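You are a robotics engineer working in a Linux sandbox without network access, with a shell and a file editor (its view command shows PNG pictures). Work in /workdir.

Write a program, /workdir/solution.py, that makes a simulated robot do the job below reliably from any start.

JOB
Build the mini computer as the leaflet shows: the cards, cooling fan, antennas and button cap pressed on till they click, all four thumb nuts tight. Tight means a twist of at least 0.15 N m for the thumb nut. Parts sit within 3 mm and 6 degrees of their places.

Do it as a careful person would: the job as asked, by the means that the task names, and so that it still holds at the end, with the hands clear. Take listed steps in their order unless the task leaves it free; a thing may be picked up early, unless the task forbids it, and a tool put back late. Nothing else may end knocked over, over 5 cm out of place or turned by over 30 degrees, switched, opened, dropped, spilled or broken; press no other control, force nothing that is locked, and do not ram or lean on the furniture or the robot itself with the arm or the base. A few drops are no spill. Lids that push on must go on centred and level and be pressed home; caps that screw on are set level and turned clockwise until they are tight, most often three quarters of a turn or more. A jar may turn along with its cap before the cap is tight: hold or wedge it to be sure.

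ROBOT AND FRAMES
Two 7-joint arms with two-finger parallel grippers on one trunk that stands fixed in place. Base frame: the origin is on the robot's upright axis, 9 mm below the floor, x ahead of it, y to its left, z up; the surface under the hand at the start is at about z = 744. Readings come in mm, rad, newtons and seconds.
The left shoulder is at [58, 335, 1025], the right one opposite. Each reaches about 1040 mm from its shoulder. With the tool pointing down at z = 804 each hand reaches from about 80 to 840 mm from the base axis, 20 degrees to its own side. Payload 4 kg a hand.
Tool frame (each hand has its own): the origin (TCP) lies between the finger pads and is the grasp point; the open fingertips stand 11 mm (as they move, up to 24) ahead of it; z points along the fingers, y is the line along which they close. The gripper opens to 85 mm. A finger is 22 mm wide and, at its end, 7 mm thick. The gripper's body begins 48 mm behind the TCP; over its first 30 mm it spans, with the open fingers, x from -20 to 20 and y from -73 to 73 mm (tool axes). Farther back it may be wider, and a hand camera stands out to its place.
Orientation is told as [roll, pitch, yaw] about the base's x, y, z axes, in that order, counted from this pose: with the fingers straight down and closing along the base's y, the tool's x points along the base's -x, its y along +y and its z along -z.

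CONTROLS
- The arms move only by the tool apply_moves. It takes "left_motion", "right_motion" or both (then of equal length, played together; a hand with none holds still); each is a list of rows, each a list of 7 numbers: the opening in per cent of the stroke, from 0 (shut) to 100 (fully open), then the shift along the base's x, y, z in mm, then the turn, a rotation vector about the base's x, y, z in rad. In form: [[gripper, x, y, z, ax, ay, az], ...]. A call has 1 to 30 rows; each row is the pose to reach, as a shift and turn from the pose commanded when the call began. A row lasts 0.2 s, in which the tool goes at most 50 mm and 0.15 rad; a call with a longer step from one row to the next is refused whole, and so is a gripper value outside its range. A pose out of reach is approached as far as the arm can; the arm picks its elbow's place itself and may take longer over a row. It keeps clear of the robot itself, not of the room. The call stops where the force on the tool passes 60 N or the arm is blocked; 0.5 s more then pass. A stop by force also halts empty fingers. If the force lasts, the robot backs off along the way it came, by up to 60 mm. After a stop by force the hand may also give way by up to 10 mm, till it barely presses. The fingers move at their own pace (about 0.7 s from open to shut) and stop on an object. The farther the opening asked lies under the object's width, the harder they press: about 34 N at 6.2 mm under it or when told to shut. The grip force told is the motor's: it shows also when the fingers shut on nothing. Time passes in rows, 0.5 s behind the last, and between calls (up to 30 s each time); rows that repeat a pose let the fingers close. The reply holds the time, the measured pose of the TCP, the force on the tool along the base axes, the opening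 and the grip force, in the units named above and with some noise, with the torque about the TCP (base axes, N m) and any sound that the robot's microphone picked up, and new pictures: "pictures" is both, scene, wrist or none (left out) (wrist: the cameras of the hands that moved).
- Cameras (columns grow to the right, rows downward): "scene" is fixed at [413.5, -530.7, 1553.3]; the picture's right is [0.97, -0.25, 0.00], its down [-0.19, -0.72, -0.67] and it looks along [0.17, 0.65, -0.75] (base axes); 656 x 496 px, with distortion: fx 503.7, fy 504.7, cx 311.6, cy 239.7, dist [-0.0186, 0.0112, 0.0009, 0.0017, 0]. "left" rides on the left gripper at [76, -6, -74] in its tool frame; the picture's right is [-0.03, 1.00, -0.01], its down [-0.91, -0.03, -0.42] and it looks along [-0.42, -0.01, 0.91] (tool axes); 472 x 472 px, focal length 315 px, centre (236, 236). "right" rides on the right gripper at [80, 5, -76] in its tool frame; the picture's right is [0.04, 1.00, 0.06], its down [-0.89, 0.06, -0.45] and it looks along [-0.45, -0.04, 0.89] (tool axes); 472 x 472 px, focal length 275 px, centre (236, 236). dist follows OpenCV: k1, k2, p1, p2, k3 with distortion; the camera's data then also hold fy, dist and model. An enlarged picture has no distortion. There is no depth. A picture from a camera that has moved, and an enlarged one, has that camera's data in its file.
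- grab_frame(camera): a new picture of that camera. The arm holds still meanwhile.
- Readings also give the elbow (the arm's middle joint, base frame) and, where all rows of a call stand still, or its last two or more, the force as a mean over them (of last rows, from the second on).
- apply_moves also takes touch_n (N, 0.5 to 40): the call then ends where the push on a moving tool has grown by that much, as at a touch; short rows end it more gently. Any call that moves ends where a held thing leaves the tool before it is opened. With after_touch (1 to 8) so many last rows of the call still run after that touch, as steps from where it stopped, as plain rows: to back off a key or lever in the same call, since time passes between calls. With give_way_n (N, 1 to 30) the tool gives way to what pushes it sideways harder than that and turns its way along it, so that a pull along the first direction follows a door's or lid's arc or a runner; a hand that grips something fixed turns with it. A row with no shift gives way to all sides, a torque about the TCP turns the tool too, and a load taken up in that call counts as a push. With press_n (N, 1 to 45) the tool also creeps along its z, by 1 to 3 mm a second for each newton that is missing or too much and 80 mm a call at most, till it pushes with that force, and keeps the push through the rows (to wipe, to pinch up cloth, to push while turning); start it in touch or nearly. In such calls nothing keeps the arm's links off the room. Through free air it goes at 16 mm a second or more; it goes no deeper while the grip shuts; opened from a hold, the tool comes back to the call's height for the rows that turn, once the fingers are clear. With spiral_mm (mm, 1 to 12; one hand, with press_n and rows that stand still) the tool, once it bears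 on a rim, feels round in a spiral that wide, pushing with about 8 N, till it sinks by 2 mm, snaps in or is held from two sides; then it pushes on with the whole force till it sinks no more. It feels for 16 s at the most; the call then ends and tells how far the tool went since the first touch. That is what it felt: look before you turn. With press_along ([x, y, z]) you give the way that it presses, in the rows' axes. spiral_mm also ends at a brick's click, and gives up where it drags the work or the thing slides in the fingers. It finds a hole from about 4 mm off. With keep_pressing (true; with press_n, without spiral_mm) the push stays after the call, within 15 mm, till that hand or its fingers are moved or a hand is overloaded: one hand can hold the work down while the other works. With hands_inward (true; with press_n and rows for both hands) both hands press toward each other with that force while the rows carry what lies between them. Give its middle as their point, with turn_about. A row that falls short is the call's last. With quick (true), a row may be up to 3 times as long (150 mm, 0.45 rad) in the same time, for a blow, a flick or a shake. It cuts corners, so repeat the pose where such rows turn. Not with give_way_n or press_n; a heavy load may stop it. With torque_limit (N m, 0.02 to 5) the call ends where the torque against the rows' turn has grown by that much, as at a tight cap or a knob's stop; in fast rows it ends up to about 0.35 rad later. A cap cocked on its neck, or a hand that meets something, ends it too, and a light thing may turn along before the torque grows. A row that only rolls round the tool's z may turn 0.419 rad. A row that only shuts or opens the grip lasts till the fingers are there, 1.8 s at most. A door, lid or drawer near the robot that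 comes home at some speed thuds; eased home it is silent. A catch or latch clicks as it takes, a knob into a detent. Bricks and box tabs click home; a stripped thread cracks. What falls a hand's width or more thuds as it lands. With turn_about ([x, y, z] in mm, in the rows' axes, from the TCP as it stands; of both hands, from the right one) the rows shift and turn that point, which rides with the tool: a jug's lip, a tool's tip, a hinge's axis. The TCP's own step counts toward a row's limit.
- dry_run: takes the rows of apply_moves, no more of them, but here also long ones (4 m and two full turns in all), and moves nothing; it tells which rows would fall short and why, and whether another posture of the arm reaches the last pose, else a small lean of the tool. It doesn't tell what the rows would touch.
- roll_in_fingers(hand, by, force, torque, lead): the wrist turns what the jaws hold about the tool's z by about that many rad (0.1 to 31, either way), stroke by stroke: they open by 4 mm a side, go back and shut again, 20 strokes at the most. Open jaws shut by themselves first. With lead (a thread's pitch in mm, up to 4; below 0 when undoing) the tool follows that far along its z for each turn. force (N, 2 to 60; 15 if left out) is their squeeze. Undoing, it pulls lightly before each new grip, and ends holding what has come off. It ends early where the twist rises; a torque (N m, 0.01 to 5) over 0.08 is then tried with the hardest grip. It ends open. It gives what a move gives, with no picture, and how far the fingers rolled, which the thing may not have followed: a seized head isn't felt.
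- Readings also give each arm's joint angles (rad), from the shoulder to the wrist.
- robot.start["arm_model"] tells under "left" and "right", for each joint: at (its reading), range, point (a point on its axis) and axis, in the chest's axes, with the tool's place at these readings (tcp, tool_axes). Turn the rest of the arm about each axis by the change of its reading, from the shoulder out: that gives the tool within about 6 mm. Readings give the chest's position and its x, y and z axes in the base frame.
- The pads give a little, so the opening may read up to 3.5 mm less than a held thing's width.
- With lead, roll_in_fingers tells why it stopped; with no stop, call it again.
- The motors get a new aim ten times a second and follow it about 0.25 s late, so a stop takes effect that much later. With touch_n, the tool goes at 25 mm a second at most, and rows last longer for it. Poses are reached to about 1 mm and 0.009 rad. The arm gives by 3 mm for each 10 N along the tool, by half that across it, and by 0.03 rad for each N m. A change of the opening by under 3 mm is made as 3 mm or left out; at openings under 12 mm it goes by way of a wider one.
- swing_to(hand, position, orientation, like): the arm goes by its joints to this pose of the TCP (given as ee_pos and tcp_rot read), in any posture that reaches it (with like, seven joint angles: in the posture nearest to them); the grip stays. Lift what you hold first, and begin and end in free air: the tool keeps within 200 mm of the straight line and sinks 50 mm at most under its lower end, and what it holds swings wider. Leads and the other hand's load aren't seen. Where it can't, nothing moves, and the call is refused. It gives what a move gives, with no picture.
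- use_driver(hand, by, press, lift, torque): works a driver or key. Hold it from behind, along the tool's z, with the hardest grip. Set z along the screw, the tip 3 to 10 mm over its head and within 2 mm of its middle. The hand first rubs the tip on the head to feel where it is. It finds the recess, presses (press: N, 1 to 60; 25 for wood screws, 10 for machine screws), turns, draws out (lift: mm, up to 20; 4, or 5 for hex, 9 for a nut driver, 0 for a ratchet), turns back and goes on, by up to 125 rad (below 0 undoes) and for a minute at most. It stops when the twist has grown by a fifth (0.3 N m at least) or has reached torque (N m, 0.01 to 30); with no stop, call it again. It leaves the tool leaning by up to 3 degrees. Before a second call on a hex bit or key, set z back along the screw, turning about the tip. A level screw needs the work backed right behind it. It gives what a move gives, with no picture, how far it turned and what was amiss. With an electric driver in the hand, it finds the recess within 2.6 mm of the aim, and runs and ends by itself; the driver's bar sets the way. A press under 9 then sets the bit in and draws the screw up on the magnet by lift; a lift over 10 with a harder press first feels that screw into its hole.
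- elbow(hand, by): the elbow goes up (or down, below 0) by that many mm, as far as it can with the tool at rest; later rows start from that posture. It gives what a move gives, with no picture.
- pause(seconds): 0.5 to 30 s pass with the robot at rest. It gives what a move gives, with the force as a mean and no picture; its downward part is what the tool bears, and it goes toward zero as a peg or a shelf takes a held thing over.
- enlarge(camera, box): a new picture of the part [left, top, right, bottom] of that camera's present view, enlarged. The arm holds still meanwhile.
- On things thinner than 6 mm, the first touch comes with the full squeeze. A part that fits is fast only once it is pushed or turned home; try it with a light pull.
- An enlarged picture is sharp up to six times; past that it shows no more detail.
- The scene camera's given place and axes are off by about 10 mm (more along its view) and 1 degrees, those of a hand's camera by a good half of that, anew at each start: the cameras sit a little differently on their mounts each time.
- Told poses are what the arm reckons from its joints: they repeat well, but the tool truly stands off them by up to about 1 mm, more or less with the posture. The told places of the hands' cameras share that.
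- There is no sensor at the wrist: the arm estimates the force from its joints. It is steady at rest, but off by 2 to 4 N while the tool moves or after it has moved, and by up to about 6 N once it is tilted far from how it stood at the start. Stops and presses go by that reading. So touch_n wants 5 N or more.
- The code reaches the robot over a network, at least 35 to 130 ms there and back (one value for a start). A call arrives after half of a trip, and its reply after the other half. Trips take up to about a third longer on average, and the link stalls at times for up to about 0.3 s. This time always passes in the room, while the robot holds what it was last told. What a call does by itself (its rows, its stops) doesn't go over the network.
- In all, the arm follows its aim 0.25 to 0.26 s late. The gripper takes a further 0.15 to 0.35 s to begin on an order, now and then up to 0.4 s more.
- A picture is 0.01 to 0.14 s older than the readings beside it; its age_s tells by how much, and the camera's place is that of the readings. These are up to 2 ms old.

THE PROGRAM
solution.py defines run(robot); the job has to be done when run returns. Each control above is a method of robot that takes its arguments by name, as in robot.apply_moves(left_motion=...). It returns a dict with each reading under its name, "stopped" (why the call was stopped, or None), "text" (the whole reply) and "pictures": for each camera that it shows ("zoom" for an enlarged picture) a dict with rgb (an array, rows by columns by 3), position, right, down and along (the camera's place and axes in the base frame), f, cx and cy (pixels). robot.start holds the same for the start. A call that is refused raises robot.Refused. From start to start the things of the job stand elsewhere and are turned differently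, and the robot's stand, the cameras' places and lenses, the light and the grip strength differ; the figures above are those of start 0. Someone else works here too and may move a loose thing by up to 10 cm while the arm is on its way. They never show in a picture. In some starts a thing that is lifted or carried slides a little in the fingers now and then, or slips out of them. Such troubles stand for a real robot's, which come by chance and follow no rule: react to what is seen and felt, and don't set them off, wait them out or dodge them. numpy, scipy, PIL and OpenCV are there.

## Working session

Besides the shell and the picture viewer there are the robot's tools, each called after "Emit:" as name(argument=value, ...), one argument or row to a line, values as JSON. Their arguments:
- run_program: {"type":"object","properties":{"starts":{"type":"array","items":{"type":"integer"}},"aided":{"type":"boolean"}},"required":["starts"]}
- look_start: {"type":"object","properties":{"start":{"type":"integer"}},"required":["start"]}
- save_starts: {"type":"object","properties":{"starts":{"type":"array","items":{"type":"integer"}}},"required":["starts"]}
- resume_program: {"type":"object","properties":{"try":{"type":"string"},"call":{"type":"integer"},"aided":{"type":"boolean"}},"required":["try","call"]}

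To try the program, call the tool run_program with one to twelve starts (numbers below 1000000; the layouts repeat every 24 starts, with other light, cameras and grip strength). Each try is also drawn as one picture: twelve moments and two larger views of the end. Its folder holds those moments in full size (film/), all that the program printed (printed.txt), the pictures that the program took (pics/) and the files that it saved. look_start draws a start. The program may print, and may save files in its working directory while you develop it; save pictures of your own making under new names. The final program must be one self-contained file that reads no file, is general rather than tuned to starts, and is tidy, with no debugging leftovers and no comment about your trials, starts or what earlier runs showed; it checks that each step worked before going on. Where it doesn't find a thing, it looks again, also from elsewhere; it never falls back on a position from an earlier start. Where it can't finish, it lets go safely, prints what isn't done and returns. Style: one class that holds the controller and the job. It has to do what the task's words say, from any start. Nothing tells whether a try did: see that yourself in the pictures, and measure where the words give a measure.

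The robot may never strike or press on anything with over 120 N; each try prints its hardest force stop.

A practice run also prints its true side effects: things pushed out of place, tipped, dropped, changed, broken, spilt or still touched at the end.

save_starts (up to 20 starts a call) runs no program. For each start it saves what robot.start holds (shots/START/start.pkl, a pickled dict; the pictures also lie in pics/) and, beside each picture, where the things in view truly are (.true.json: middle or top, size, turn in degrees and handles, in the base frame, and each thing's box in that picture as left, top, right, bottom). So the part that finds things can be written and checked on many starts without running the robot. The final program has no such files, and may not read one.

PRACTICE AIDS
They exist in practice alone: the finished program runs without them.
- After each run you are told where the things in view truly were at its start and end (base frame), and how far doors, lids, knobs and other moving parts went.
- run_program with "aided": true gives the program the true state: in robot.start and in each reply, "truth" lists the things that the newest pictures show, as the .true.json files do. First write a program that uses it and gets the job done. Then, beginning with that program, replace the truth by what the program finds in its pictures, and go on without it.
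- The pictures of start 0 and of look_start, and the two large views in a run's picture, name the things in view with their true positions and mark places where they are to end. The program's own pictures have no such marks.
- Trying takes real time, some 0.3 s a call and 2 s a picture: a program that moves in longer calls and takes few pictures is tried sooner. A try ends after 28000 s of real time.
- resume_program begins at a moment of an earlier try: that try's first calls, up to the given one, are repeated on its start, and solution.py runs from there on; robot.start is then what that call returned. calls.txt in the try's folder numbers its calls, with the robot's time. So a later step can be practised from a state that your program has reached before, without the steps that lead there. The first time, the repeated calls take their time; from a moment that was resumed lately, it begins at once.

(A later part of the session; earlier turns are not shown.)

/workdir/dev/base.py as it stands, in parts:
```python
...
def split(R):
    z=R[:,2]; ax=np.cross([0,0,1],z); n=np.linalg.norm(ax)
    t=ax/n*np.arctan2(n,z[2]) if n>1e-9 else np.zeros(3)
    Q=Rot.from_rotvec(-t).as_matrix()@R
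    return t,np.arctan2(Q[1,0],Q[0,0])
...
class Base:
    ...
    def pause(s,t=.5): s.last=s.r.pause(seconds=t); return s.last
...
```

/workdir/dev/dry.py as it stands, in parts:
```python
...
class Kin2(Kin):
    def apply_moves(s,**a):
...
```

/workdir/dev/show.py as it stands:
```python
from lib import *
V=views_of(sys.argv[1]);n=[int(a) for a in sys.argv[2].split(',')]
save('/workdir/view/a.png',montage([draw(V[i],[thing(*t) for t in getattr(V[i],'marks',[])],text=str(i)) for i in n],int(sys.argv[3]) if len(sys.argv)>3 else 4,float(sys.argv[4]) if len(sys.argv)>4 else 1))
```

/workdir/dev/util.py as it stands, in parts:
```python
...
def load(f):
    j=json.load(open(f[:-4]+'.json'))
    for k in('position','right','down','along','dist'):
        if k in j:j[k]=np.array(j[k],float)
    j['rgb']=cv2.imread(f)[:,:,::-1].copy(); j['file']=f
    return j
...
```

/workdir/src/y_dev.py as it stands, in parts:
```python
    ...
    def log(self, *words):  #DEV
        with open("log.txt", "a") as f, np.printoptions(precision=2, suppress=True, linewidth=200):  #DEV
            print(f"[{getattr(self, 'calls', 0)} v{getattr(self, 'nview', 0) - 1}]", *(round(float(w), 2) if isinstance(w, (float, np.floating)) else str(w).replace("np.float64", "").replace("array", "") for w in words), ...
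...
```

```bash
cd /workdir && for s in 10 9; do ls -la --time-style=full-iso runs/020_start$s/state_*.pkl | awk '{print $7,$9}' | cut -c1-8,19-60 | tail -12; done; grep -A2 "press_n': [234]" runs/020_start10/trace.txt | cut -c1-230 | sed 's/ q \[.*//' | head -24; cut -c1-230 runs/021_start10/trace.txt | sed 's/ q \[.*//' | tail -22; uptime
```

```text
12:30:29 runs/020_start10/state_0374.pkl
12:30:58 runs/020_start10/state_0393.pkl
12:31:08 runs/020_start10/state_0397.pkl
12:38:57 runs/020_start10/state_0414.pkl
12:39:24 runs/020_start10/state_0434.pkl
12:53:07 runs/020_start10/state_0454.pkl
12:53:29 runs/020_start10/state_0473.pkl
12:53:42 runs/020_start10/state_0478.pkl
12:53:50 runs/020_start10/state_0481.pkl
13:07:05 runs/020_start10/state_0499.pkl
13:07:40 runs/020_start10/state_0520.pkl
13:08:22 runs/020_start10/state_0542.pkl
12:12:41 runs/020_start9/state_0345.pkl
12:13:05 runs/020_start9/state_0365.pkl
12:23:37 runs/020_start9/state_0384.pkl
12:24:06 runs/020_start9/state_0404.pkl
12:36:51 runs/020_start9/state_0424.pkl
12:37:29 runs/020_start9/state_0444.pkl
12:52:19 runs/020_start9/state_0463.pkl
12:52:46 runs/020_start9/state_0483.pkl
12:52:57 runs/020_start9/state_0487.pkl
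12:53:06 runs/020_start9/state_0490.pkl
12:53:14 runs/020_start9/state_0493.pkl
12:53:23 runs/020_start9/state_0496.pkl
119 apply_moves right {'right_motion': 6, 'press_n': 20, 'press_along': [0, 0, -1]} t 263.5 [647.1, -60.9, 796.2] [-0.003, 0.002, 1.89] F [-5.7, -0.9, 20.2] T [-0.34, -0.01, 0.31] w 4.7 83.8
120 apply_moves right {'right_motion': 2} t 265.4 [647.6, -60.6, 796.2] [-0.002, 0.002, 1.89] F [-0.3, 1.6, 0.6] T [-0.17, -0.24, 0.25] w 10.1 0.0
121 apply_moves right {'right_motion': 7} t 267.4 [646.7, -61.7, 850.0] [-0.002, 0.002, 1.89] F [1.0, 0.9, 0.2] T [-0.27, 0.19, -0.03] w 10.1 0.0
--
138 apply_moves right {'right_motion': 6, 'press_n': 20, 'press_along': [0, 0, -1]} t 292.5 [669.1, -51.3, 796.7] [-0.002, 0.148, 1.894] F [-6.3, -2.4, 20.7] T [-0.1, 0.05, -0.06] w 4.7 83.2
139 apply_moves right {'right_motion': 2} t 294.4 [669.5, -51.1, 796.4] [-0.002, 0.15, 1.894] F [0.1, 0.7, -0.1] T [-0.03, -0.12, -0.09] w 10.1 0.0
140 apply_moves right {'right_motion': 7} t 296.3 [668.4, -52.0, 848.7] [-0.002, 0.15, 1.894] F [0.3, 0.8, -0.9] T [0.06, 0.14, 0.02] w 10.1 0.1
--
157 apply_moves right {'right_motion': 6, 'press_n': 20, 'press_along': [0, 0, -1]} t 324.4 [618.4, -121.7, 796.0] [-0.002, -0.005, -2.815] F [-7.2, -2.5, 20.2] T [-0.19, 0.11, 0.11] w 4.7 83.3
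158 apply_moves right {'right_motion': 2} t 326.3 [619.4, -121.3, 796.2] [-0.002, -0.005, -2.815] F [0.3, 0.4, -0.4] T [-0.06, -0.25, 0.09] w 10.1 0.0
159 apply_moves right {'right_motion': 7} t 328.3 [619.0, -121.4, 850.4] [-0.002, -0.005, -2.815] F [0.6, 0.9, 0.4] T [-0.02, -0.05, 0.03] w 10.1 0.2
--
216 apply_moves left {'left_motion': 6, 'press_n': 20, 'press_along': [0, 0, -1]} t 421.1 [603.2, -75.7, 809.2] [0.005, 0.155, -2.819] F [-5.1, 1.9, 20.0] T [0.21, 0.43, 0.08] w 47.9 84.6
217 apply_moves left {'left_motion': 6, 'press_n': 33, 'press_along': [0, 0, -1]} t 422.8 [603.4, -75.8, 808.9] [0.005, 0.153, -2.819] F [-10.0, 5.2, 33.4] T [0.36, 0.64, 0.08] w 47.9 85.2
218 apply_moves left {'left_motion': 6, 'press_n': 45, 'press_along': [0, 0, -1]} t 424.6 [603.1, -75.5, 807.2] [0.007, 0.157, -2.817] F [-14.8, 11.0, 44.7] T [0.12, 0.6, 0.08] w 47.9 85.3
219 apply_moves left {'left_motion': 2} t 426.8 [603.2, -75.4, 807.4] [0.005, 0.152, -2.817] F [-0.1, 3.1, 2.5] T [-0.54, 0.08, 0.01] w 53.6 0.1
220 apply_moves left {'left_motion': 6} t 428.6 [601.9, -74.9, 831.0] [-0.002, 0.156, -2.817] F [3.2, 1.1, 1.3] T [-0.2, 0.53, -0.1] w 53.6 0.1
--
517 apply_moves right {'right_motion': 6, 'press_n': 20, 'press_along': [0, 0, -1]} t 1884.4 [660.9, -89.7, 831.2] [0.0, 0.005, 2.909] F [-7.5, -3.1, 19.7] T [-0.07, 0.17, 0.17] w 17.3 87.0
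518 apply_moves right {'right_motion': 2} t 1886.2 [660.9, -89.8, 831.2] [0.0, 0.003, 2.909] F [-0.2, -0.1, 1.1] T [0.0, -0.03, 0.16] w 22.3 0.0
519 apply_moves right {'right_motion': 5} t 1887.8 [660.8, -89.8, 850.2] [0.0, 0.003, 2.909] F [0.5, 0.8, 0.7] T [-0.09, -0.03, 0.04] w 22.3 0.1
--
537 apply_moves right {'right_motion': 6, 'press_n': 20, 'press_along': [0, 0, -1]} t 1916.6 [568.3, -31.6, 860.9] [0.005, 0.007, -2.848] F [-4.2, -0.8, 20.4] T [-0.43, 0.07, 0.17] w 8.6 87.0
538 apply_moves right {'right_motion': 6, 'press_n': 33, 'press_along': [0, 0, -1]} t 1918.4 [570.1, -30.7, 860.8] [0.003, 0.014, -2.848] F [-5.9, -2.0, 32.0] T [-0.47, 0.11, 0.18] w 8.6 86.7
 16:53:50 up  7:41,  0 users,  load average: 0.02, 0.02, 0.00cut: runs/021_start10/trace.txt: No such file or directory
```

```bash
cd /workdir && for d in runs/020_* runs/019_* runs/018_*; do echo $d $(ls -la --time-style=full-iso $d/state_*.pkl 2>/dev/null | head -1 | awk '{print $7}' | cut -c1-8) $(ls -la --time-style=full-iso $d/printed.txt | awk '{print $7}' | cut -c1-8); done; ls runs/021_start10* | head -20; grep roll_in runs/023_start5/trace.txt | cut -c1-330 | head -8; sed -n '434p' runs/023_start5/trace.txt | cut -c1-300; python3 -c "
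import pickle;s=pickle.load(open('shots/0/start.pkl','rb'));print(s['arm_model']['left']['range'])"
```

```text
runs/020_start10 12:06:18 13:09:11
runs/020_start11 12:05:40 12:07:35
runs/020_start16 12:06:38 12:08:01
runs/020_start19 12:06:31 12:08:19
runs/020_start20 12:05:50 12:07:32
runs/020_start4 12:06:37 12:11:25
runs/020_start5 12:06:19 12:14:58
runs/020_start9 12:06:36 12:53:31
runs/019_start11 11:51:30 11:51:30
runs/019_start16 11:51:34 11:51:34
runs/019_start4 11:51:29 11:51:29
runs/019_start9 11:49:59
runs/018_start0 11:16:47 11:47:29
calls.txt
film
film.png
printed.txt
solution.py
435 roll_in_fingers right {'hand': 'right', 'by': 20.0, 'lead': 1.0, 'torque': 0.3} t 874.0 [697.4, -110.4, 825.5] [-0.009, -0.002, 0.522] F [0.1, -1.1, -0.8] T [0.16, -0.04, -0.03] w 30.7 0.1 q [0.492, 1.103, 0.494, 0.787, -0.443, 1.326, -2.761] [395.1, -157.1, 1212.1] ['fingers rolled: 15.533', 'strokes: 6']
436 roll_in_fingers right {'hand': 'right', 'by': 20.0, 'lead': 1.0, 'torque': 0.3} t 933.9 [696.3, -110.0, 824.5] [-0.005, -0.003, 0.52] F [-0.2, -1.1, -0.2] T [0.35, -0.09, -0.12] w 30.7 0.0 q [0.49, 1.1, 0.482, 0.796, -0.436, 1.318, -2.765] [395.0, -158.0, 1213.0] ['fingers rolled: 12.566', 'strokes: 5']
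437 roll_in_fingers right {'hand': 'right', 'by': 20.0, 'lead': 1.0, 'torque': 0.3} t 993.7 [696.6, -110.5, 824.3] [0.008, -0.004, 0.522] F [-0.5, 0.2, 0.1] T [0.16, -0.12, -0.06] w 30.4 0.6 q [0.478, 1.1, 0.468, 0.791, -0.438, 1.323, -2.758] [397.0, -162.2, 1213.0] ['fingers rolled: 12.566', 'strokes: 5']
438 roll_in_fingers right {'hand': 'right', 'by': 20.0, 'lead': 1.0, 'torque': 0.3} t 1046.6 [695.9, -110.0, 825.0] [-0.002, -0.01, 2.117] F [-0.9, 0.0, 1.7] T [0.11, -0.12, 0.01] w 30.1 0.0 q [0.389, 1.082, 0.19, 0.777, -0.185, 1.295, -1.271] [406.1, -194.0, 1221.0] ['fingers rolled: 4.643', 'strokes: 6', 'stopped: the twist at
480 roll_in_fingers left {'hand': 'left', 'by': 20.0, 'lead': 1.0, 'torque': 0.3} t 1195.1 [572.4, 20.3, 827.5] [0.0, 0.005, -0.614] F [-0.4, 0.3, -1.4] T [-0.03, -0.03, 0.11] w 30.7 0.0 q [0.213, 1.018, -0.749, 1.175, 0.67, 1.196, 2.801] [408.9, 262.0, 1250.0] ['fingers rolled: 15.882', 'strokes: 6']
481 roll_in_fingers left {'hand': 'left', 'by': 20.0, 'lead': 1.0, 'torque': 0.3} t 1268.2 [572.1, 20.4, 825.9] [-0.002, 0.005, -0.613] F [0.8, 1.0, -0.2] T [-0.14, 0.12, 0.07] w 30.7 0.0 q [0.201, 1.028, -0.775, 1.176, 0.696, 1.201, 2.786] [412.0, 265.1, 1246.0] ['fingers rolled: 15.708', 'strokes: 6']
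482 roll_in_fingers left {'hand': 'left', 'by': 20.0, 'lead': 1.0, 'torque': 0.3} t 1350.7 [571.6, 20.7, 824.9] [0.01, 0.002, -0.257] F [-0.7, 1.2, -0.9] T [-0.16, -0.11, 0.14] w 30.1 0.0 q [0.234, 1.004, -0.698, 1.182, 0.637, 1.173, 2.457] [405.0, 254.9, 1254.0] ['fingers rolled: 12.2', 'strokes: 7']
483 roll_in_fingers left {'hand': 'left', 'by': 20.0, 'lead': 1.0, 'torque': 0.3} t 1372.3 [572.3, 20.4, 826.1] [-0.002, -0.002, 2.82] F [-0.3, 1.3, -0.1] T [-0.15, -0.07, 0.0] w 29.1 0.0 q [0.546, 0.887, 0.01, 1.201, -0.007, 1.056, -0.215] [341.1, 165.2, 1291.0] ['fingers rolled: 0.035', 'strokes: 2', 'stopped: the twist at the
434 apply_moves right {'right_motion': 4, 'touch_n': 7} t 809.9 [695.9, -110.1, 828.9] [-0.002, 0.0, -2.789] F [0.4, -0.5, 0.5] T [0.12, 0.17, 0.14] w 30.1 0.0 q [0.326, 1.079, -0.012, 0.77, 0.009, 1.295, 0.017] [413.0, -216.0, 1223.9] 
[[-3.05433, 3.05433], [-2.19911, 2.19911], [-3.05433, 3.05433], [0.03491, 2.53073], [-3.05433, 3.05433], [-2.04204, 2.04204], [-3.05433, 3.05433]]
```

```bash
cd /workdir && cat > solution.py <<'E'
def run(robot):
    def show(n,r): print(n,r['t'],r['right_ee_pos'],r['right_tcp_rot'],r['right_force'],r['right_grip_width'],[l for l in r['text'].split('\n') if not l.startswith(('t:','left','right_','chest','right j'))])
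    z=[0,0,0,0,0,0]
    show('start',robot.start)
    show('p35',robot.apply_moves(right_motion=[[0]+z]*6,press_n=35,press_along=[0,0,-1],give_way_n=2))
    show('pause',robot.pause(seconds=1))
    show('still',robot.apply_moves(right_motion=[[0]+z]*2))
    show('p2',robot.apply_moves(right_motion=[[0]+z]*6,press_n=2,press_along=[0,0,-1],give_way_n=2))
    show('p2',robot.apply_moves(right_motion=[[0]+z]*6,press_n=2,press_along=[0,0,-1],give_way_n=2))
    show('open',robot.apply_moves(right_motion=[[12]+z]*2))
    show('still',robot.apply_moves(right_motion=[[12]+z]*2))
    show('up2',robot.apply_moves(right_motion=[[12,0,0,2,0,0,0]]*2))
    show('up20',robot.apply_moves(right_motion=[[12,0,0,20,0,0,0]]*2))
    show('up20',robot.apply_moves(right_motion=[[12,0,0,20,0,0,0]]*2))
E
```

```text
(no output)
```

Emit:
resume_program(
  try="023_start5",
  call=165,
  aided=true,
)

```text
start 5: the program ran to its end; ended at 355 s after 10 calls; force stops 0; side effects: none; picture: runs/024_start5/film.png
truly, at the start (base frame, mm): base plate middle [634.0, -45.0, 769.0], turned -85.0 degrees; main board middle [809.0, 206.0, 740.0], turned -1.0 degrees; processor middle [660.0, -405.0, 748.0], turned 82.0 degrees; heat sink middle [714.0, 394.0, 743.0], turned 143.0 degrees; top plate middle [609.0, 158.0, 739.0], turned 43.0 degrees; spacer middle [329.0, -270.0, 752.0], turned -65.0 degrees; spacer middle [480.0, -365.0, 752.0], turned -131.0 degrees; spacer middle [762.0, -143.0, 752.0], turned -95.0 degrees; spacer middle [365.0, -379.0, 752.0], turned -100.0 degrees; memory stick middle [754.0, -254.0, 753.0], turned -99.0 degrees; memory stick middle [748.0, -288.0, 753.0], turned -99.0 degrees; storage card middle [742.0, -323.0, 753.0],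 turned -99.0 degrees; network card middle [675.0, -276.0, 753.0], turned -99.0 degrees; cooling fan middle [655.0, 303.0, 736.0], turned 27.0 degrees; thumb nut middle [526.0, -145.0, 736.0], turned -129.0 degrees; thumb nut middle [605.0, -381.0, 736.0], turned -106.0 degrees
truly, at the end (base frame, mm): base plate middle [634.0, -45.0, 769.0], turned -85.0 degrees; main board middle [633.0, -45.0, 757.0], turned -85.0 degrees; processor middle [632.0, -34.0, 753.0], turned 96.0 degrees; heat sink middle [714.0, 394.0, 743.0], turned 143.0 degrees; top plate middle [609.0, 158.0, 739.0], turned 43.0 degrees; spacer middle [329.0, -270.0, 752.0], turned -65.0 degrees; spacer middle [480.0, -365.0, 752.0], turned -131.0 degrees; spacer middle [762.0, -143.0, 752.0], turned -95.0 degrees; spacer middle [365.0, -379.0, 752.0], turned -100.0 degrees; memory stick middle [636.0, -80.0, 764.0], turned -85.0 degrees; memory stick middle [638.0, -103.0, 764.0], turned -85.0 degrees; storage card middle [742.0, -323.0, 753.0], turned -99.0 degrees; network card middle [583.0, -38.0, 764.0], turned -85.0 degrees; cooling fan middle [655.0, 303.0, 736.0], turned 27.0 degrees; thumb nut middle [526.0, -145.0, 736.0], turned -129.0 degrees; thumb nut middle [605.0, -381.0, 736.0], turned -106.0 degrees
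start 341.2 [584.9, -36.8, 787.7] [0.007, 0.0, -1.479] [-2.8, -1.9, 21.7] 4.8 []
p35 343.0 [584.7, -37.3, 786.7] [0.01, 0.002, -1.478] [-2.6, -1.1, 33.6] 4.8 ['heard: snap']
pause 344.6 [584.7, -37.2, 786.7] [0.012, 0.002, -1.478] [-2.6, -1.0, 33.5] 4.8 []
still 345.7 [584.7, -37.2, 786.7] [0.012, 0.002, -1.478] [-2.3, -1.0, 33.3] 4.8 []
p2 347.5 [583.5, -37.8, 786.4] [0.007, 0.002, -1.478] [1.8, 1.7, 3.6] 4.8 []
p2 349.3 [583.4, -37.8, 786.4] [0.01, 0.002, -1.478] [2.0, 2.7, 1.5] 4.8 []
open 350.7 [582.3, -38.7, 785.8] [0.007, 0.009, -1.478] [-0.2, -0.2, -0.1] 9.9 []
still 351.8 [582.4, -38.6, 785.9] [0.007, 0.009, -1.478] [-0.3, -0.3, -0.1] 9.9 []
up2 352.8 [582.4, -38.7, 787.9] [0.007, 0.009, -1.478] [0.1, -1.0, -0.7] 9.9 []
up20 353.9 [582.8, -38.4, 807.5] [0.007, 0.009, -1.478] [0.1, 0.9, -1.0] 9.9 []
up20 354.9 [582.2, -38.8, 827.3] [0.007, 0.009, -1.478] [-0.3, -0.6, 0.3] 9.9 []
```

```bash
cd /workdir && cat > dev/lg.sh <<'E'
#!/bin/bash
# lg.sh RUN from to [width] : terse log
awk -v a=$2 -v b=$3 '{n=substr($1,2)+0; if(n>=a&&n<=b)print}' /workdir/runs/$1/log.txt | grep -v 'apply_moves stopped in row [0-9]* (\w* hand): TOUCH\|lookout\|doubt\|stops so far: [0-9]*$' | sed 's/(\([0-9.]*\))/\1/g; s/\.0\([],]\)/\1/g' | cut -c1-${4:-170}
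E
chmod +x dev/lg.sh; dev/lg.sh 023_start4 60 400 | grep -v 'hold\|gripped\| look \|seated\| mark ' | head -90
```

```text
[73 v29] work base plate [-0.03  0.14] 0.07 0.55 0.94 253
[76 v29] touch [ 1.06 -0.14  0.28] [-1.5, 0.2, 4.7]
[82 v31] ===== processor
[82 v31] plan right 2 0.22 [ 629.81 -237.11  745.02] -2.45 [ 0.1  -0.12  0.  ] 34.22
[98 v36] work main board [ 1.02 -1.05] -0.37 0.52 0.94 462
[101 v36] touch [-0.01 -0.01  0.68] [3.5, 0, 1.3]
[108 v39] work main board [0.24 0.26] -0.0 0.58 0.93 457
[108 v39] ===== memory stick
[108 v39] plan left 2 0.3 [655.51 -49.26 736.97] -2.86 [0. 0. 0.] 4.83
[124 v44] work main board [0.07 0.32] -0.07 0.58 0.92 472
[127 v44] touch [ 0.67 -0.36  0.89] [-0.3, 0, 1.7]
[128 v44] apply_moves heard: snap
[128 v44] press 22 [611. 158. 789.] [-2.2, 1.4, 21.2]
[128 v44] pressed True [ 0.57 -0.16 -0.01] [-2.2, 1.4, 21.2]
[130 v44] ===== memory stick
[130 v44] plan left 2 0.86 [665.19 -85.39 736.97] -2.87 [ 0.04 -0.14  0.  ] 4.83
[144 v49] work main board [-1.34 -0.69] -0.05 0.53 0.92 450
[147 v49] touch [ 0.56 -0.2   1.91] [0.4, -1.9, 6.8]
[148 v49] apply_moves heard: snap
[148 v49] press 22 [635.1 153.3 789. ] [-1.1, -1.4, 20.2]
[148 v49] pressed True [ 1.36 -0.3   0.71] [-1.1, -1.4, 20.2]
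[150 v49] ===== network card
[150 v49] plan right 2 0.19 [ 590.14 -106.01  736.97] -1.28 [0. 0. 0.] 4.83
[165 v54] work main board [-0.64  0.05] 0.12 0.54 0.93 463
[168 v54] touch [0.95 0.32 0.84] [2.1, -2.5, 5.4]
[169 v54] press 22 [559.6 108.9 789.1] [-0.6, -2.9, 22]
[170 v54] apply_moves heard: snap
[170 v54] press 35 [559.1 108.7 788. ] [1, -1.2, 32.4]
[170 v54] pressed True [ 1.65  1.52 -0.56] [1, -1.2, 32.4]
[172 v54] ===== storage card
[172 v54] plan right 2 0.18 [ 675.86 -121.06  736.97] -2.88 [ 0.04 -0.14  0.  ] 4.83
[186 v59] work main board [-1.32 -1.94] 0.51 0.2 0.43 379
[186 v59] work main board [-1.39 -5.87] 0.39 0.49 0.89 377
[189 v59] touch [ 0.83  0.47 -0.13] [0.2, -3.7, 5.1]
[190 v59] apply_moves heard: snap
[190 v59] press 22 [506.5 153.2 789. ] [-0.7, -5, 19.8]
[190 v59] pressed True [ 0.73  0.67 -1.43] [-0.7, -5, 19.8]
[192 v59] ===== heat sink
[192 v59] plan left 2 0.01 [580.36 352.79 728.92] 2.97 [0. 0. 0.] 50.33
[207 v64] work main board [0.17 0.99] 0.02 0.51 0.97 300
[210 v64] touch [0.11 0.16 0.96] [1.3, -2.3, -1.4]
[217 v67] work main board [-0.37 -0.2 ] -0.02 0.51 0.89 334
[217 v67] ===== cooling fan
[217 v67] plan left 2 0.22 [734.95 524.98 728.92] -2.75 [0. 0. 0.] 50.13
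[232 v72] work main board [0.19 0.14] -0.02 0.39 0.9 198
[236 v73] apply_moves heard: snap
[236 v73] touch [ 0.03  0.35 -0.02] [-0.4, 0.3, 5]
[236 v73] pressed True [ 0.03  0.35 -0.02] [-0.4, 0.3, 5]
[238 v73] ===== spacer
[238 v73] plan left 2 0.06 [490.08 -24.01 728.92] 2.36 [0. 0. 0.] 14.09
[252 v78] work main board [-0.04 -0.01] -0.02 0.46 0.83 301
[256 v79] touch [-0.18 -0.27  1.39] [-2.1, 0.1, 7.3]
[263 v82] work main board [-0.16  0.22] 0.08 0.42 0.8 195
[263 v82] ===== spacer
[263 v82] plan left 2 0.07 [ 455.   -162.03  728.92] 2.36 [0. 0. 0.] 14.09
[278 v87] work main board [ 0.4  -0.01] 0.07 0.54 0.95 213
[282 v88] touch [ 0.2  -0.03  0.74] [-1, -1.4, 7.2]
[289 v91] work main board [-0.05  0.06] 0.01 0.45 0.95 163
[289 v91] ===== spacer
[289 v91] plan right 2 0.1 [ 667.56 -387.    728.92] 3.14 [0. 0. 0.] 14.09
[305 v96] work main board [-0.09 -0.82] -0.0 0.55 0.94 297
[309 v97] touch [ 0.67 -0.5  45.73] [0.9, 0.4, 1.3]
[310 v97] apply_moves the right tool went since the first touch: [-1.4, -1.9, 0]
[310 v97] spiral [-0.83 -2.2   0.23] [4.9, -6.1, 13.3]
[317 v100] work main board [-1.05 -2.09] 0.56 0.41 0.94 185
[317 v100] ===== spacer
[317 v100] grasps 0
[317 v100] TROUBLE neither hand can take the spacer
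[318 v100] ===== again
[325 v103] spacer [([899, -258, 753], 0, 0.78, 1.0), ([910, -272, 734], 88, 0.29, 0.39), ([765, -250, 752], 19, 0.26, 0.38), ([764, -250, 752], 20, 0.26, 0.38)]
[332 v106] spacer [([899, -258, 753], 0, 0.52, 0.67), ([899, -258, 753], 0, 0.52, 0.67), ([899, -258, 753], 0, 0.52, 0.67), ([897, -257, 776], 51, 0.22, 0.29)]
[332 v106] grasps 0
[332 v106] TROUBLE neither hand can take the spacer
[333 v106] ===== again
[339 v109] spacer [([899, -258, 753], 0, 0.77, 1.0), ([764, -251, 754], 15, 0.24, 0.39), ([910, -270, 740], 86, 0.26, 0.36), ([831, -163, 819], 3, 0.17, 0.31)]
[347 v112] spacer [([899, -258, 753], 0, 0.53, 0.68), ([899, -258, 753], 0, 0.53, 0.68), ([899, -258, 753], 0, 0.53, 0.68), ([899, -258, 753], 0, 0.52, 0.68)]
[347 v112] grasps 0
[347 v112] TROUBLE neither hand can take the spacer
[348 v112] ===== again
[354 v115] spacer [([899, -258, 753], 0, 0.77, 1.0), ([910, -272, 733], 87, 0.28, 0.4), ([766, -254, 755], 9, 0.25, 0.4), ([755, -265, 750], 38, 0.2, 0.28)]
[362 v118] spacer [([899, -258, 753], 0, 0.53, 0.68), ([899, -258, 753], 0, 0.52, 0.68), ([897, -257, 753], 6, 0.39, 0.45), ([898, -257, 774], 51, 0.21, 0.28)]
[362 v118] grasps 0
[362 v118] TROUBLE neither hand can take the spacer
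[363 v118] ===== again
[369 v121] spacer [([899, -258, 753], 0, 0.77, 1.0), ([910, -272, 735], 88, 0.29, 0.36), ([895, -258, 737], 83, 0.22, 0.3), ([831, -164, 819], 5, 0.18, 0.32)]
[377 v124] spacer [([899, -258, 753], 0, 0.53, 0.68), ([899, -258, 753], 0, 0.53, 0.68), ([897, -256, 777], 51, 0.21, 0.28), ([927, -255, 757], 9, 0.17, 0.25)]
[377 v124] grasps 0
[377 v124] TROUBLE neither hand can take the spacer
[378 v124] ===== again
[384 v127] spacer [([899, -258, 753], 0, 0.77, 1.0), ([753, -264, 747], 45, 0.22, 0.33), ([764, -252, 754], 13, 0.23, 0.31)]
```

```bash
cd /workdir && dev/lg.sh 023_start9 105 330 200 | head -100
```

```text
[106 v40] work main board [0.1  0.19] -0.04 0.61 0.91 486
[106 v40] seated processor [-0.2   0.28  0.07] 0.0 0.44 0.61 0.44 0.59 0.61
[106 v40] ===== memory stick
[106 v40] plan right 2 0.24 [ 735.25 -185.68  747.05] -2.93 [0. 0. 0.] 4.58
[110 v42] look memory stick [-0.03 -0.66 -0.39] 0.0 0.76 0.97 1.56 0.98 0.97
[115 v42] gripped 4.8 4.58 53.7 [0.09 0.34 0.35]
[116 v42] DROP memory stick [ 735.5 -185.9  809.8]
[119 v43] TROUBLE the memory stick has slipped out
[120 v43] ===== again
[127 v46] memory stick [([738, -207, 765], 39, 0.64, 0.82), ([737, -204, 763], 53, 0.52, 0.62), ([728, -158, 779], 50, 0.44, 0.68), ([728, -142, 755], 64, 0.34, 0.75)]
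[133 v49] memory stick [([736, -204, 756], 39, 0.69, 0.58), ([736, -204, 756], 39, 0.69, 0.59), ([736, -204, 756], 39, 0.69, 0.58), ([737, -207, 760], 29, 0.53, 0.72)]
[133 v49] plan right 2 0.25 [ 727.74 -151.21  747.05] -2.93 [0. 0. 0.] 4.58
[137 v51] look memory stick [-0.17 -0.75 -0.56] 0.0 0.73 0.92 1.38 0.98 0.92
[142 v51] gripped 4.8 4.58 53.6 [-0.06  0.78 -0.28]
[144 v52] hold memory stick [-0.33 -0.    0.14] 0.0 0.81 [-11.29   1.8    0.49] -13.72 0.75 w 4.8
[146 v53] hold memory stick [-0.17 -0.   -0.29] 0.0 0.71 [ 6.5   1.8  -0.82] -15.29 0.5 w 4.8
[147 v54] work main board [-0.12 -0.09] 0.02 0.62 0.95 482
[150 v54] touch [ 0.36 -0.12  0.93] [0, 0.3, 6.4]
[151 v54] apply_moves heard: snap
[151 v54] press 22 [595.6 -19.9 795.8] [-0.4, 0, 19.8]
[151 v54] pressed True [-0.04 -0.42 -0.27] [-0.4, 0, 19.8]
[153 v54] ===== memory stick
[153 v54] grasps 123
[153 v54] plan right 0 5.95 [ 734.44 -194.72  744.57] -1.36 [-0.76 -0.18  0.  ] 64.88
[157 v56] look memory stick [ 2.3  -7.29 -0.58] 43.17 0.31 0.39 43.17 0.39 0.51
[157 v56] TROUBLE the memory stick isn't where it was
[158 v56] ===== again
[165 v59] memory stick [([732, -207, 761], 42, 0.51, 0.61), ([647, -123, 761], 3, 0.29, 0.68), ([730, -216, 772], 10, 0.36, 0.42), ([737, -202, 773], 71, 0.34, 0.42)]
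[172 v62] memory stick [([737, -204, 756], 38, 0.72, 0.63), ([738, -204, 756], 38, 0.69, 0.63), ([737, -207, 755], 13, 0.61, 0.71), ([738, -203, 757], 36, 0.67, 0.64)]
[172 v62] grasps 121
[172 v62] plan right 0 5.97 [ 734.75 -194.9   744.61] -1.36 [-0.77 -0.17  0.  ] 64.88
[176 v64] look memory stick [ 1.69 -7.17 -0.47] 43.4 0.32 0.31 43.4 0.31 0.51
[176 v64] TROUBLE the memory stick isn't where it was
[177 v64] ===== again
[183 v67] memory stick [([634, -128, 762], 2, 0.28, 0.66), ([729, -216, 772], 9, 0.34, 0.4)]
[189 v70] memory stick [([613, -101, 769], 18, 0.36, 0.54), ([614, -102, 773], 16, 0.36, 0.51), ([629, -130, 765], 70, 0.28, 0.39)]
[195 v73] memory stick [([737, -203, 757], 41, 0.68, 0.56), ([737, -203, 757], 41, 0.68, 0.56), ([737, -203, 757], 41, 0.68, 0.56), ([738, -206, 754], 12, 0.57, 0.61)]
[195 v73] grasps 124
[195 v73] plan right 0 5.91 [ 734.89 -193.96  745.23] -1.36 [-0.77 -0.16  0.  ] 64.88
[199 v75] look memory stick [ 0.95 -6.96 -0.54] 42.81 0.3 0.35 42.81 0.35 0.45
[199 v75] TROUBLE the memory stick isn't where it was
[200 v75] ===== again
[206 v78] memory stick [([724, -210, 762], 44, 0.4, 0.56), ([639, -126, 761], 3, 0.28, 0.72), ([731, -212, 761], 10, 0.36, 0.5), ([729, -215, 753], 87, 0.32, 0.48)]
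[213 v81] memory stick [([737, -204, 756], 39, 0.69, 0.66), ([737, -204, 756], 39, 0.69, 0.67), ([737, -204, 756], 39, 0.69, 0.67), ([738, -207, 756], 13, 0.6, 0.66)]
[213 v81] grasps 122
[213 v81] plan right 0 5.97 [ 734.83 -194.81  744.46] -1.36 [-0.77 -0.16  0.  ] 64.88
[217 v83] look memory stick [ 1.71 -6.72 -0.14] 43.76 0.3 0.32 43.76 0.32 0.48
[217 v83] TROUBLE the memory stick isn't where it was
[218 v83] ===== again
[224 v86] memory stick [([737, -203, 774], 67, 0.39, 0.44), ([727, -214, 765], 21, 0.34, 0.37)]
[230 v89] memory stick [([735, -207, 763], 38, 0.62, 0.66), ([739, -206, 763], 38, 0.62, 0.66), ([739, -213, 752], 92, 0.51, 0.64), ([738, -208, 756], 164, 0.43, 0.58)]
[230 v89] grasps 157
[230 v89] plan right 0 6.0 [ 733.38 -198.17  751.61] -1.36 [-0.77 -0.17  0.  ] 64.88
[234 v91] look memory stick [-0.97  4.    1.4 ] 35.84 0.27 0.29 35.84 0.29 0.32
[234 v91] TROUBLE the memory stick isn't where it was
[235 v91] ===== again
[241 v94] memory stick [([737, -205, 760], 66, 0.5, 0.72), ([636, -128, 762], 2, 0.28, 0.68), ([737, -203, 776], 62, 0.38, 0.43), ([628, -128, 762], 67, 0.32, 0.48)]
[247 v97] memory stick [([737, -204, 756], 39, 0.72, 0.66), ([737, -204, 756], 39, 0.73, 0.61), ([737, -207, 755], 12, 0.6, 0.69), ([738, -209, 760], 134, 0.49, 0.55)]
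[247 v97] grasps 119
[247 v97] plan right 0 5.96 [ 734.65 -194.82  744.35] -1.36 [-0.77 -0.17  0.  ] 64.88
[251 v99] look memory stick [ 2.15 -7.73 -0.55] 42.58 0.32 0.32 42.58 0.32 0.52
[251 v99] TROUBLE the memory stick isn't where it was
[252 v99] ===== again
[258 v102] memory stick [([739, -213, 753], 87, 0.46, 0.68), ([637, -127, 762], 2, 0.28, 0.7), ([731, -212, 762], 10, 0.37, 0.52), ([730, -203, 783], 79, 0.21, 0.37)]
[264 v105] memory stick [([739, -206, 764], 37, 0.64, 0.65), ([739, -206, 764], 37, 0.64, 0.65), ([739, -213, 753], 94, 0.54, 0.58), ([739, -206, 755], 18, 0.52, 0.58)]
[264 v105] grasps 157
[264 v105] plan right 0 5.97 [ 737.61 -197.5   751.86] -1.36 [-0.77 -0.17  0.  ] 64.88
[268 v107] look memory stick [-1.53 -8.33 -5.94] 38.27 0.32 0.58 38.27 0.58 0.11
[273 v107] gripped 65.2 64.88 54.7 [0.14 0.26 1.91]
[275 v108] hold memory stick [-0.17 -0.    0.02] -0.0 0.22 [-6.33  2.4   0.17] -7.31 0.41 w 65.2
[275 v108] hand over [452.    64.   889.42] [16.050848691971332, 18.123001570250864]
[278 v109] hold memory stick [-0.84 -0.   -0.53] 0.0 0.34 [8.92 2.41 0.48] 12.79 0.54 w 65.2
[278 v109] SLID 12.5
[282 v111] look memory stick [ 1.64 -7.96 -1.12] 54.26 0.48 0.47 54.26 0.47 0.26
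[287 v111] gripped 5.2 4.58 53.2 [-0.25  0.75  1.6 ]
[290 v112] hold memory stick [ 0.01  0.   -0.46] 0.0 0.87 [-10.99  -0.01   0.16] -7.39 0.94 w 4.8
[294 v113] hold memory stick [-0.06 -0.   -0.08] 0.0 0.74 [10.78  2.4   0.24] -6.73 0.59 w 4.8
[295 v114] work main board [0.19 0.97] 0.06 0.55 0.93 450
[298 v114] touch [-0.49  0.7  -0.36] [0.4, -0.1, 2.3]
[299 v114] press 22 [588.8   3.4 797.5] [-1.7, 0.2, 20.8]
[300 v114] press 35 [588.8   3.1 797.3] [-1.8, 0.9, 34.3]
[301 v114] press 45 [588.7   3.4 797.3] [-1.1, 1.6, 44.3]
[302 v114] press 45 [588.8   3.4 797.2] [-1.6, 1.5, 44.5]
[302 v114] pressed False [-0.39  0.4  -1.16] [-1.6, 1.5, 44.5]
[309 v117] work main board [-1.64 -1.84] 0.82 0.18 0.52 326
[309 v117] work main board [-2.87  2.32] 1.0 0.46 0.82 352
[309 v117] seated memory stick [ 5.66 -3.37 -8.21] 0.0 0.42 0.73 1.96 0.71 0.73
[309 v117] TROUBLE the memory stick isn't on its seat
[310 v117] ===== again
[317 v120] memory stick [([595, -6, 768], 76, 0.64, 0.91), ([595, -6, 768], 76, 0.64, 0.9), ([595, -6, 768], 76, 0.64, 0.9), ([568, -14, 768], 76, 0.38, 0.66)]
[326 v123] memory stick [([595, -6, 762], 64, 0.62, 0.79), ([595, -7, 765], 55, 0.53, 0.59), ([596, -18, 791], 41, 0.44, 0.7), ([586, -11, 771], 85, 0.45, 0.64)]
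[326 v123] grasps 0
[326 v123] TROUBLE neither hand can take the memory stick
```

```bash
cd /workdir/dev && python3 show.py 023_start9 47,48,49,55,56,108,110,111,112,115,121,122 4 0.75
```

```text
(no output)
```

View /workdir/view/a.png

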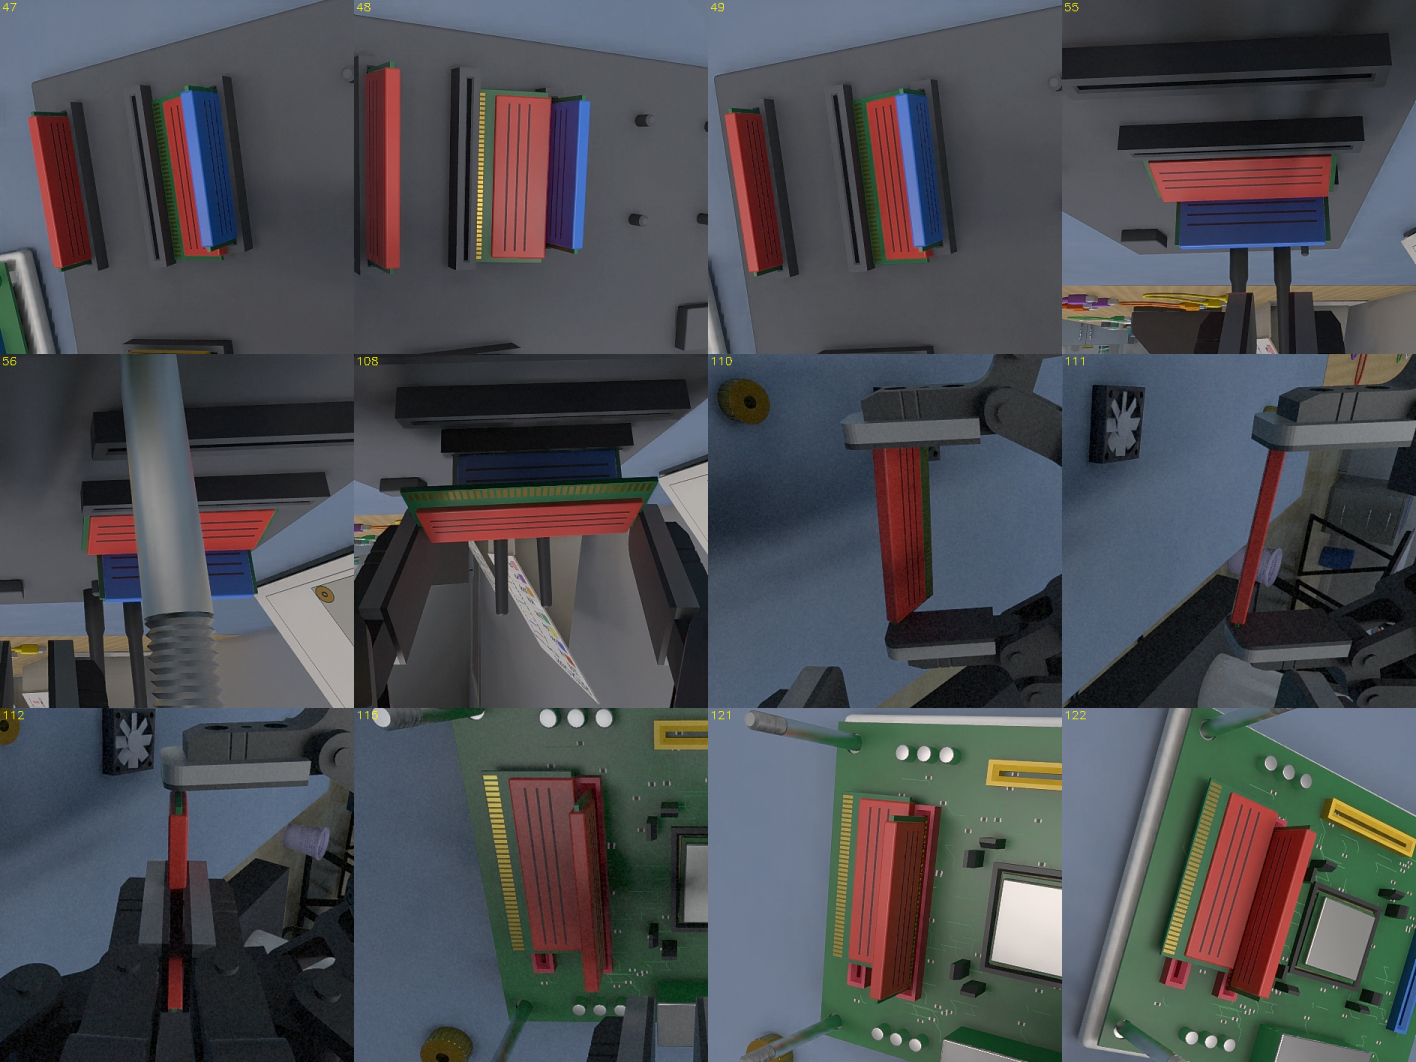

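```bash
cd /workdir && dev/lg.sh 023_start10 55 215 200 | head -60
```

```text
[57 v23] calibration 0.97 (24, 0.22657793169342805) 24 [(([-2.44, -3.16, -6.91]), ([ -3.41,   2.48, -11.93])), (([ 6.22,  1.81, -1.39]), ([15.28, -5.93,  1.2 ]))] 738.25 96.41
[57 v23] stock top  0.53 base 0.52 main 0.47 base 0.08 top  0.04 base 0.04
[57 v23] stock tray 0.55 tray 0.55 tray 0.55 tray 0.18
[57 v23] stock heat 0.50 heat 0.09 heat 0.09 heat 0.05
[57 v23] stock cool 0.52 cool 0.11 cool 0.08 cool 0.07
[57 v23] stock memo 0.46 memo 0.43 memo 0.13 memo 0.04 memo 0.03
[57 v23] stock netw 0.60 netw 0.06 netw 0.06 netw 0.06
[57 v23] stock stor 0.40 stor 0.03 stor 0.02 stor 0.01
[57 v23] stock proc 0.14 proc 0.06 proc 0.05 proc 0.01
[57 v23] stock spac 0.77 spac 0.71 ante 0.69 ante 0.63 spac 0.60 ante 0.50 spac 0.47 ante 0.47 ante 0.37
[57 v23] stock thum 0.70 thum 0.68 thum 0.68 thum 0.63 thum 0.05 thum 0.02 thum 0.01
[57 v23] stock butt 0.50 butt 0.07 butt 0.04 butt 0.00
[57 v23] ===== base
[62 v25] work base plate [-0.41 -0.04] -0.02 0.57 0.95 551
[62 v25] ===== main board
[62 v25] plan left 2 0.07 [401.32  46.33 738.25] 2.41 [0. 0. 0.] 20.73
[67 v27] look main board [ 1.44  3.77 -1.32] 0.0 0.07 0.09 3.05 0.09 0.09
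[67 v27] TROUBLE the main board isn't where it was
[68 v27] ===== again
[74 v30] main board [([437, 111, 748], 0, 0.5, 0.9)]
[81 v33] main board [([437, 111, 748], 0, 0.6, 0.92)]
[81 v33] plan left 2 0.07 [436.79 110.99 738.18] 2.41 [-0.  0.  0.] 20.73
[85 v35] look main board [-0.19  0.24  0.03] 0.0 0.59 0.91 0.3 0.92 0.91
[90 v35] gripped 21.2 20.73 86.7 [ 0.37 -0.36  0.06]
[92 v36] hold main board [-0.06 -0.24 -0.04] 0.62 0.96 [ 0.12 -0.39 -0.04] 0.92 0.87 w 21.2
[94 v37] hold main board [-0.04  0.43  0.11] 0.02 0.95 [-0.38  0.64  0.07] -0.04 0.92 w 21.2
[95 v38] work base plate [0.64 1.12] 0.24 0.49 0.95 153
[98 v38] touch [ 0.61  0.04 44.51] [2.6, -0.4, 0]
[99 v38] apply_moves the left tool went since the first touch: [3.4, 1.7, -0.6]
[99 v38] spiral [ 4.31  1.44 -0.89] [-0.2, 1.2, 6.4]
[105 v40] seated main board [2.87 1.17 0.17] 0.0 0.56 0.88 0.08 0.88 0.88
[105 v40] ===== processor
[105 v40] plan right 2 0.04 [ 598.25 -358.47  753.68] 2.76 [0. 0. 0.] 32.78
[110 v42] look processor [-0.29 -0.39  0.96] 0.0 0.45 0.68 1.21 0.69 0.68
[115 v42] gripped 29.5 32.78 86.8 [ 0.79 -0.16  1.13]
[116 v42] DROP processor [ 598.5 -359.1  801.8]
[119 v43] TROUBLE the processor has slipped out
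[120 v43] ===== again
[127 v46] processor [([596, -362, 756], 5, 0.33, 0.46), ([597, -362, 756], 6, 0.32, 0.43), ([704, -270, 776], 9, 0.23, 0.43), ([693, -269, 779], 4, 0.21, 0.47)]
[134 v49] processor [([596, -362, 756], 0, 0.44, 0.76), ([596, -362, 756], 0, 0.44, 0.76), ([596, -362, 756], 0, 0.45, 0.75), ([596, -362, 756], 0, 0.44, 0.75)]
[134 v49] plan right 2 0.09 [ 595.93 -362.44  753.72] 2.8 [-0. -0.  0.] 32.78
[138 v51] look processor [0.05 0.11 0.61] 0.0 0.45 0.68 1.29 0.71 0.68
[143 v51] gripped 29.5 32.78 86.2 [0.62 0.32 1.65]
[145 v52] hold processor [-0.19 -0.    0.42] 0.0 0.96 [ 7.65 -1.5   0.05] 18.6 0.57 w 29.5
[146 v52] apply_moves stopped in row 14 (right hand): the held thing left the tool; the commanded pose is now the measured one
[146 v52] TROUBLE stopped in row 14 (right hand): the held thing left the tool; the commanded pose is now the measured one
[147 v52] ===== again
[154 v55] processor [([606, -74, 761], 1, 0.34, 0.84), ([589, -179, 744], 13, 0.34, 0.58), ([589, -179, 744], 13, 0.34, 0.58), ([694, -97, 756], 18, 0.28, 0.58)]
[160 v58] processor [([602, -66, 770], 63, 0.42, 0.63), ([607, -78, 767], 45, 0.4, 0.54), ([607, -78, 767], 46, 0.4, 0.51), ([607, -77, 763], 27, 0.37, 0.42)]
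[167 v61] processor [([589, -180, 745], 13, 0.41, 0.69), ([589, -180, 745], 13, 0.41, 0.69), ([589, -180, 745], 13, 0.41, 0.69), ([589, -180, 745], 13, 0.41, 0.69)]
[173 v64] processor [([699, -85, 777], 95, 0.29, 0.55), ([694, -99, 765], 44, 0.27, 0.46), ([690, -98, 754], 14, 0.25, 0.43), ([692, -97, 755], 21, 0.26, 0.27)]
[190 v72] processor [([605, -73, 762], 3, 0.3, 0.8), ([691, -98, 758], 7, 0.28, 0.59), ([589, -179, 744], 10, 0.28, 0.53), ([542, -42, 760], 9, 0.23, 0.59)]
[198 v75] processor [([608, -82, 770], 62, 0.39, 0.61), ([608, -82, 770], 63, 0.39, 0.6), ([607, -78, 768], 45, 0.4, 0.49), ([603, -71, 761], 19, 0.36, 0.4)]
[204 v78] processor [([698, -79, 770], 95, 0.34, 0.52), ([703, -98, 766], 78, 0.29, 0.55), ([690, -97, 754], 15, 0.27, 0.46), ([709, -95, 764], 92, 0.23, 0.34)]
[211 v81] processor [([589, -179, 745], 13, 0.41, 0.69), ([589, -179, 745], 12, 0.41, 0.68), ([563, -131, 801], 91, 0.4, 0.57), ([590, -186, 755], 57, 0.31, 0.49)]
[211 v81] TROUBLE the processor can't be found
[211 v81] ===== again
```

```bash
cd /workdir/dev && python3 show.py 023_start10 41,42,47,59,60,61,56,57 4 0.75
```

```text
(no output)
```

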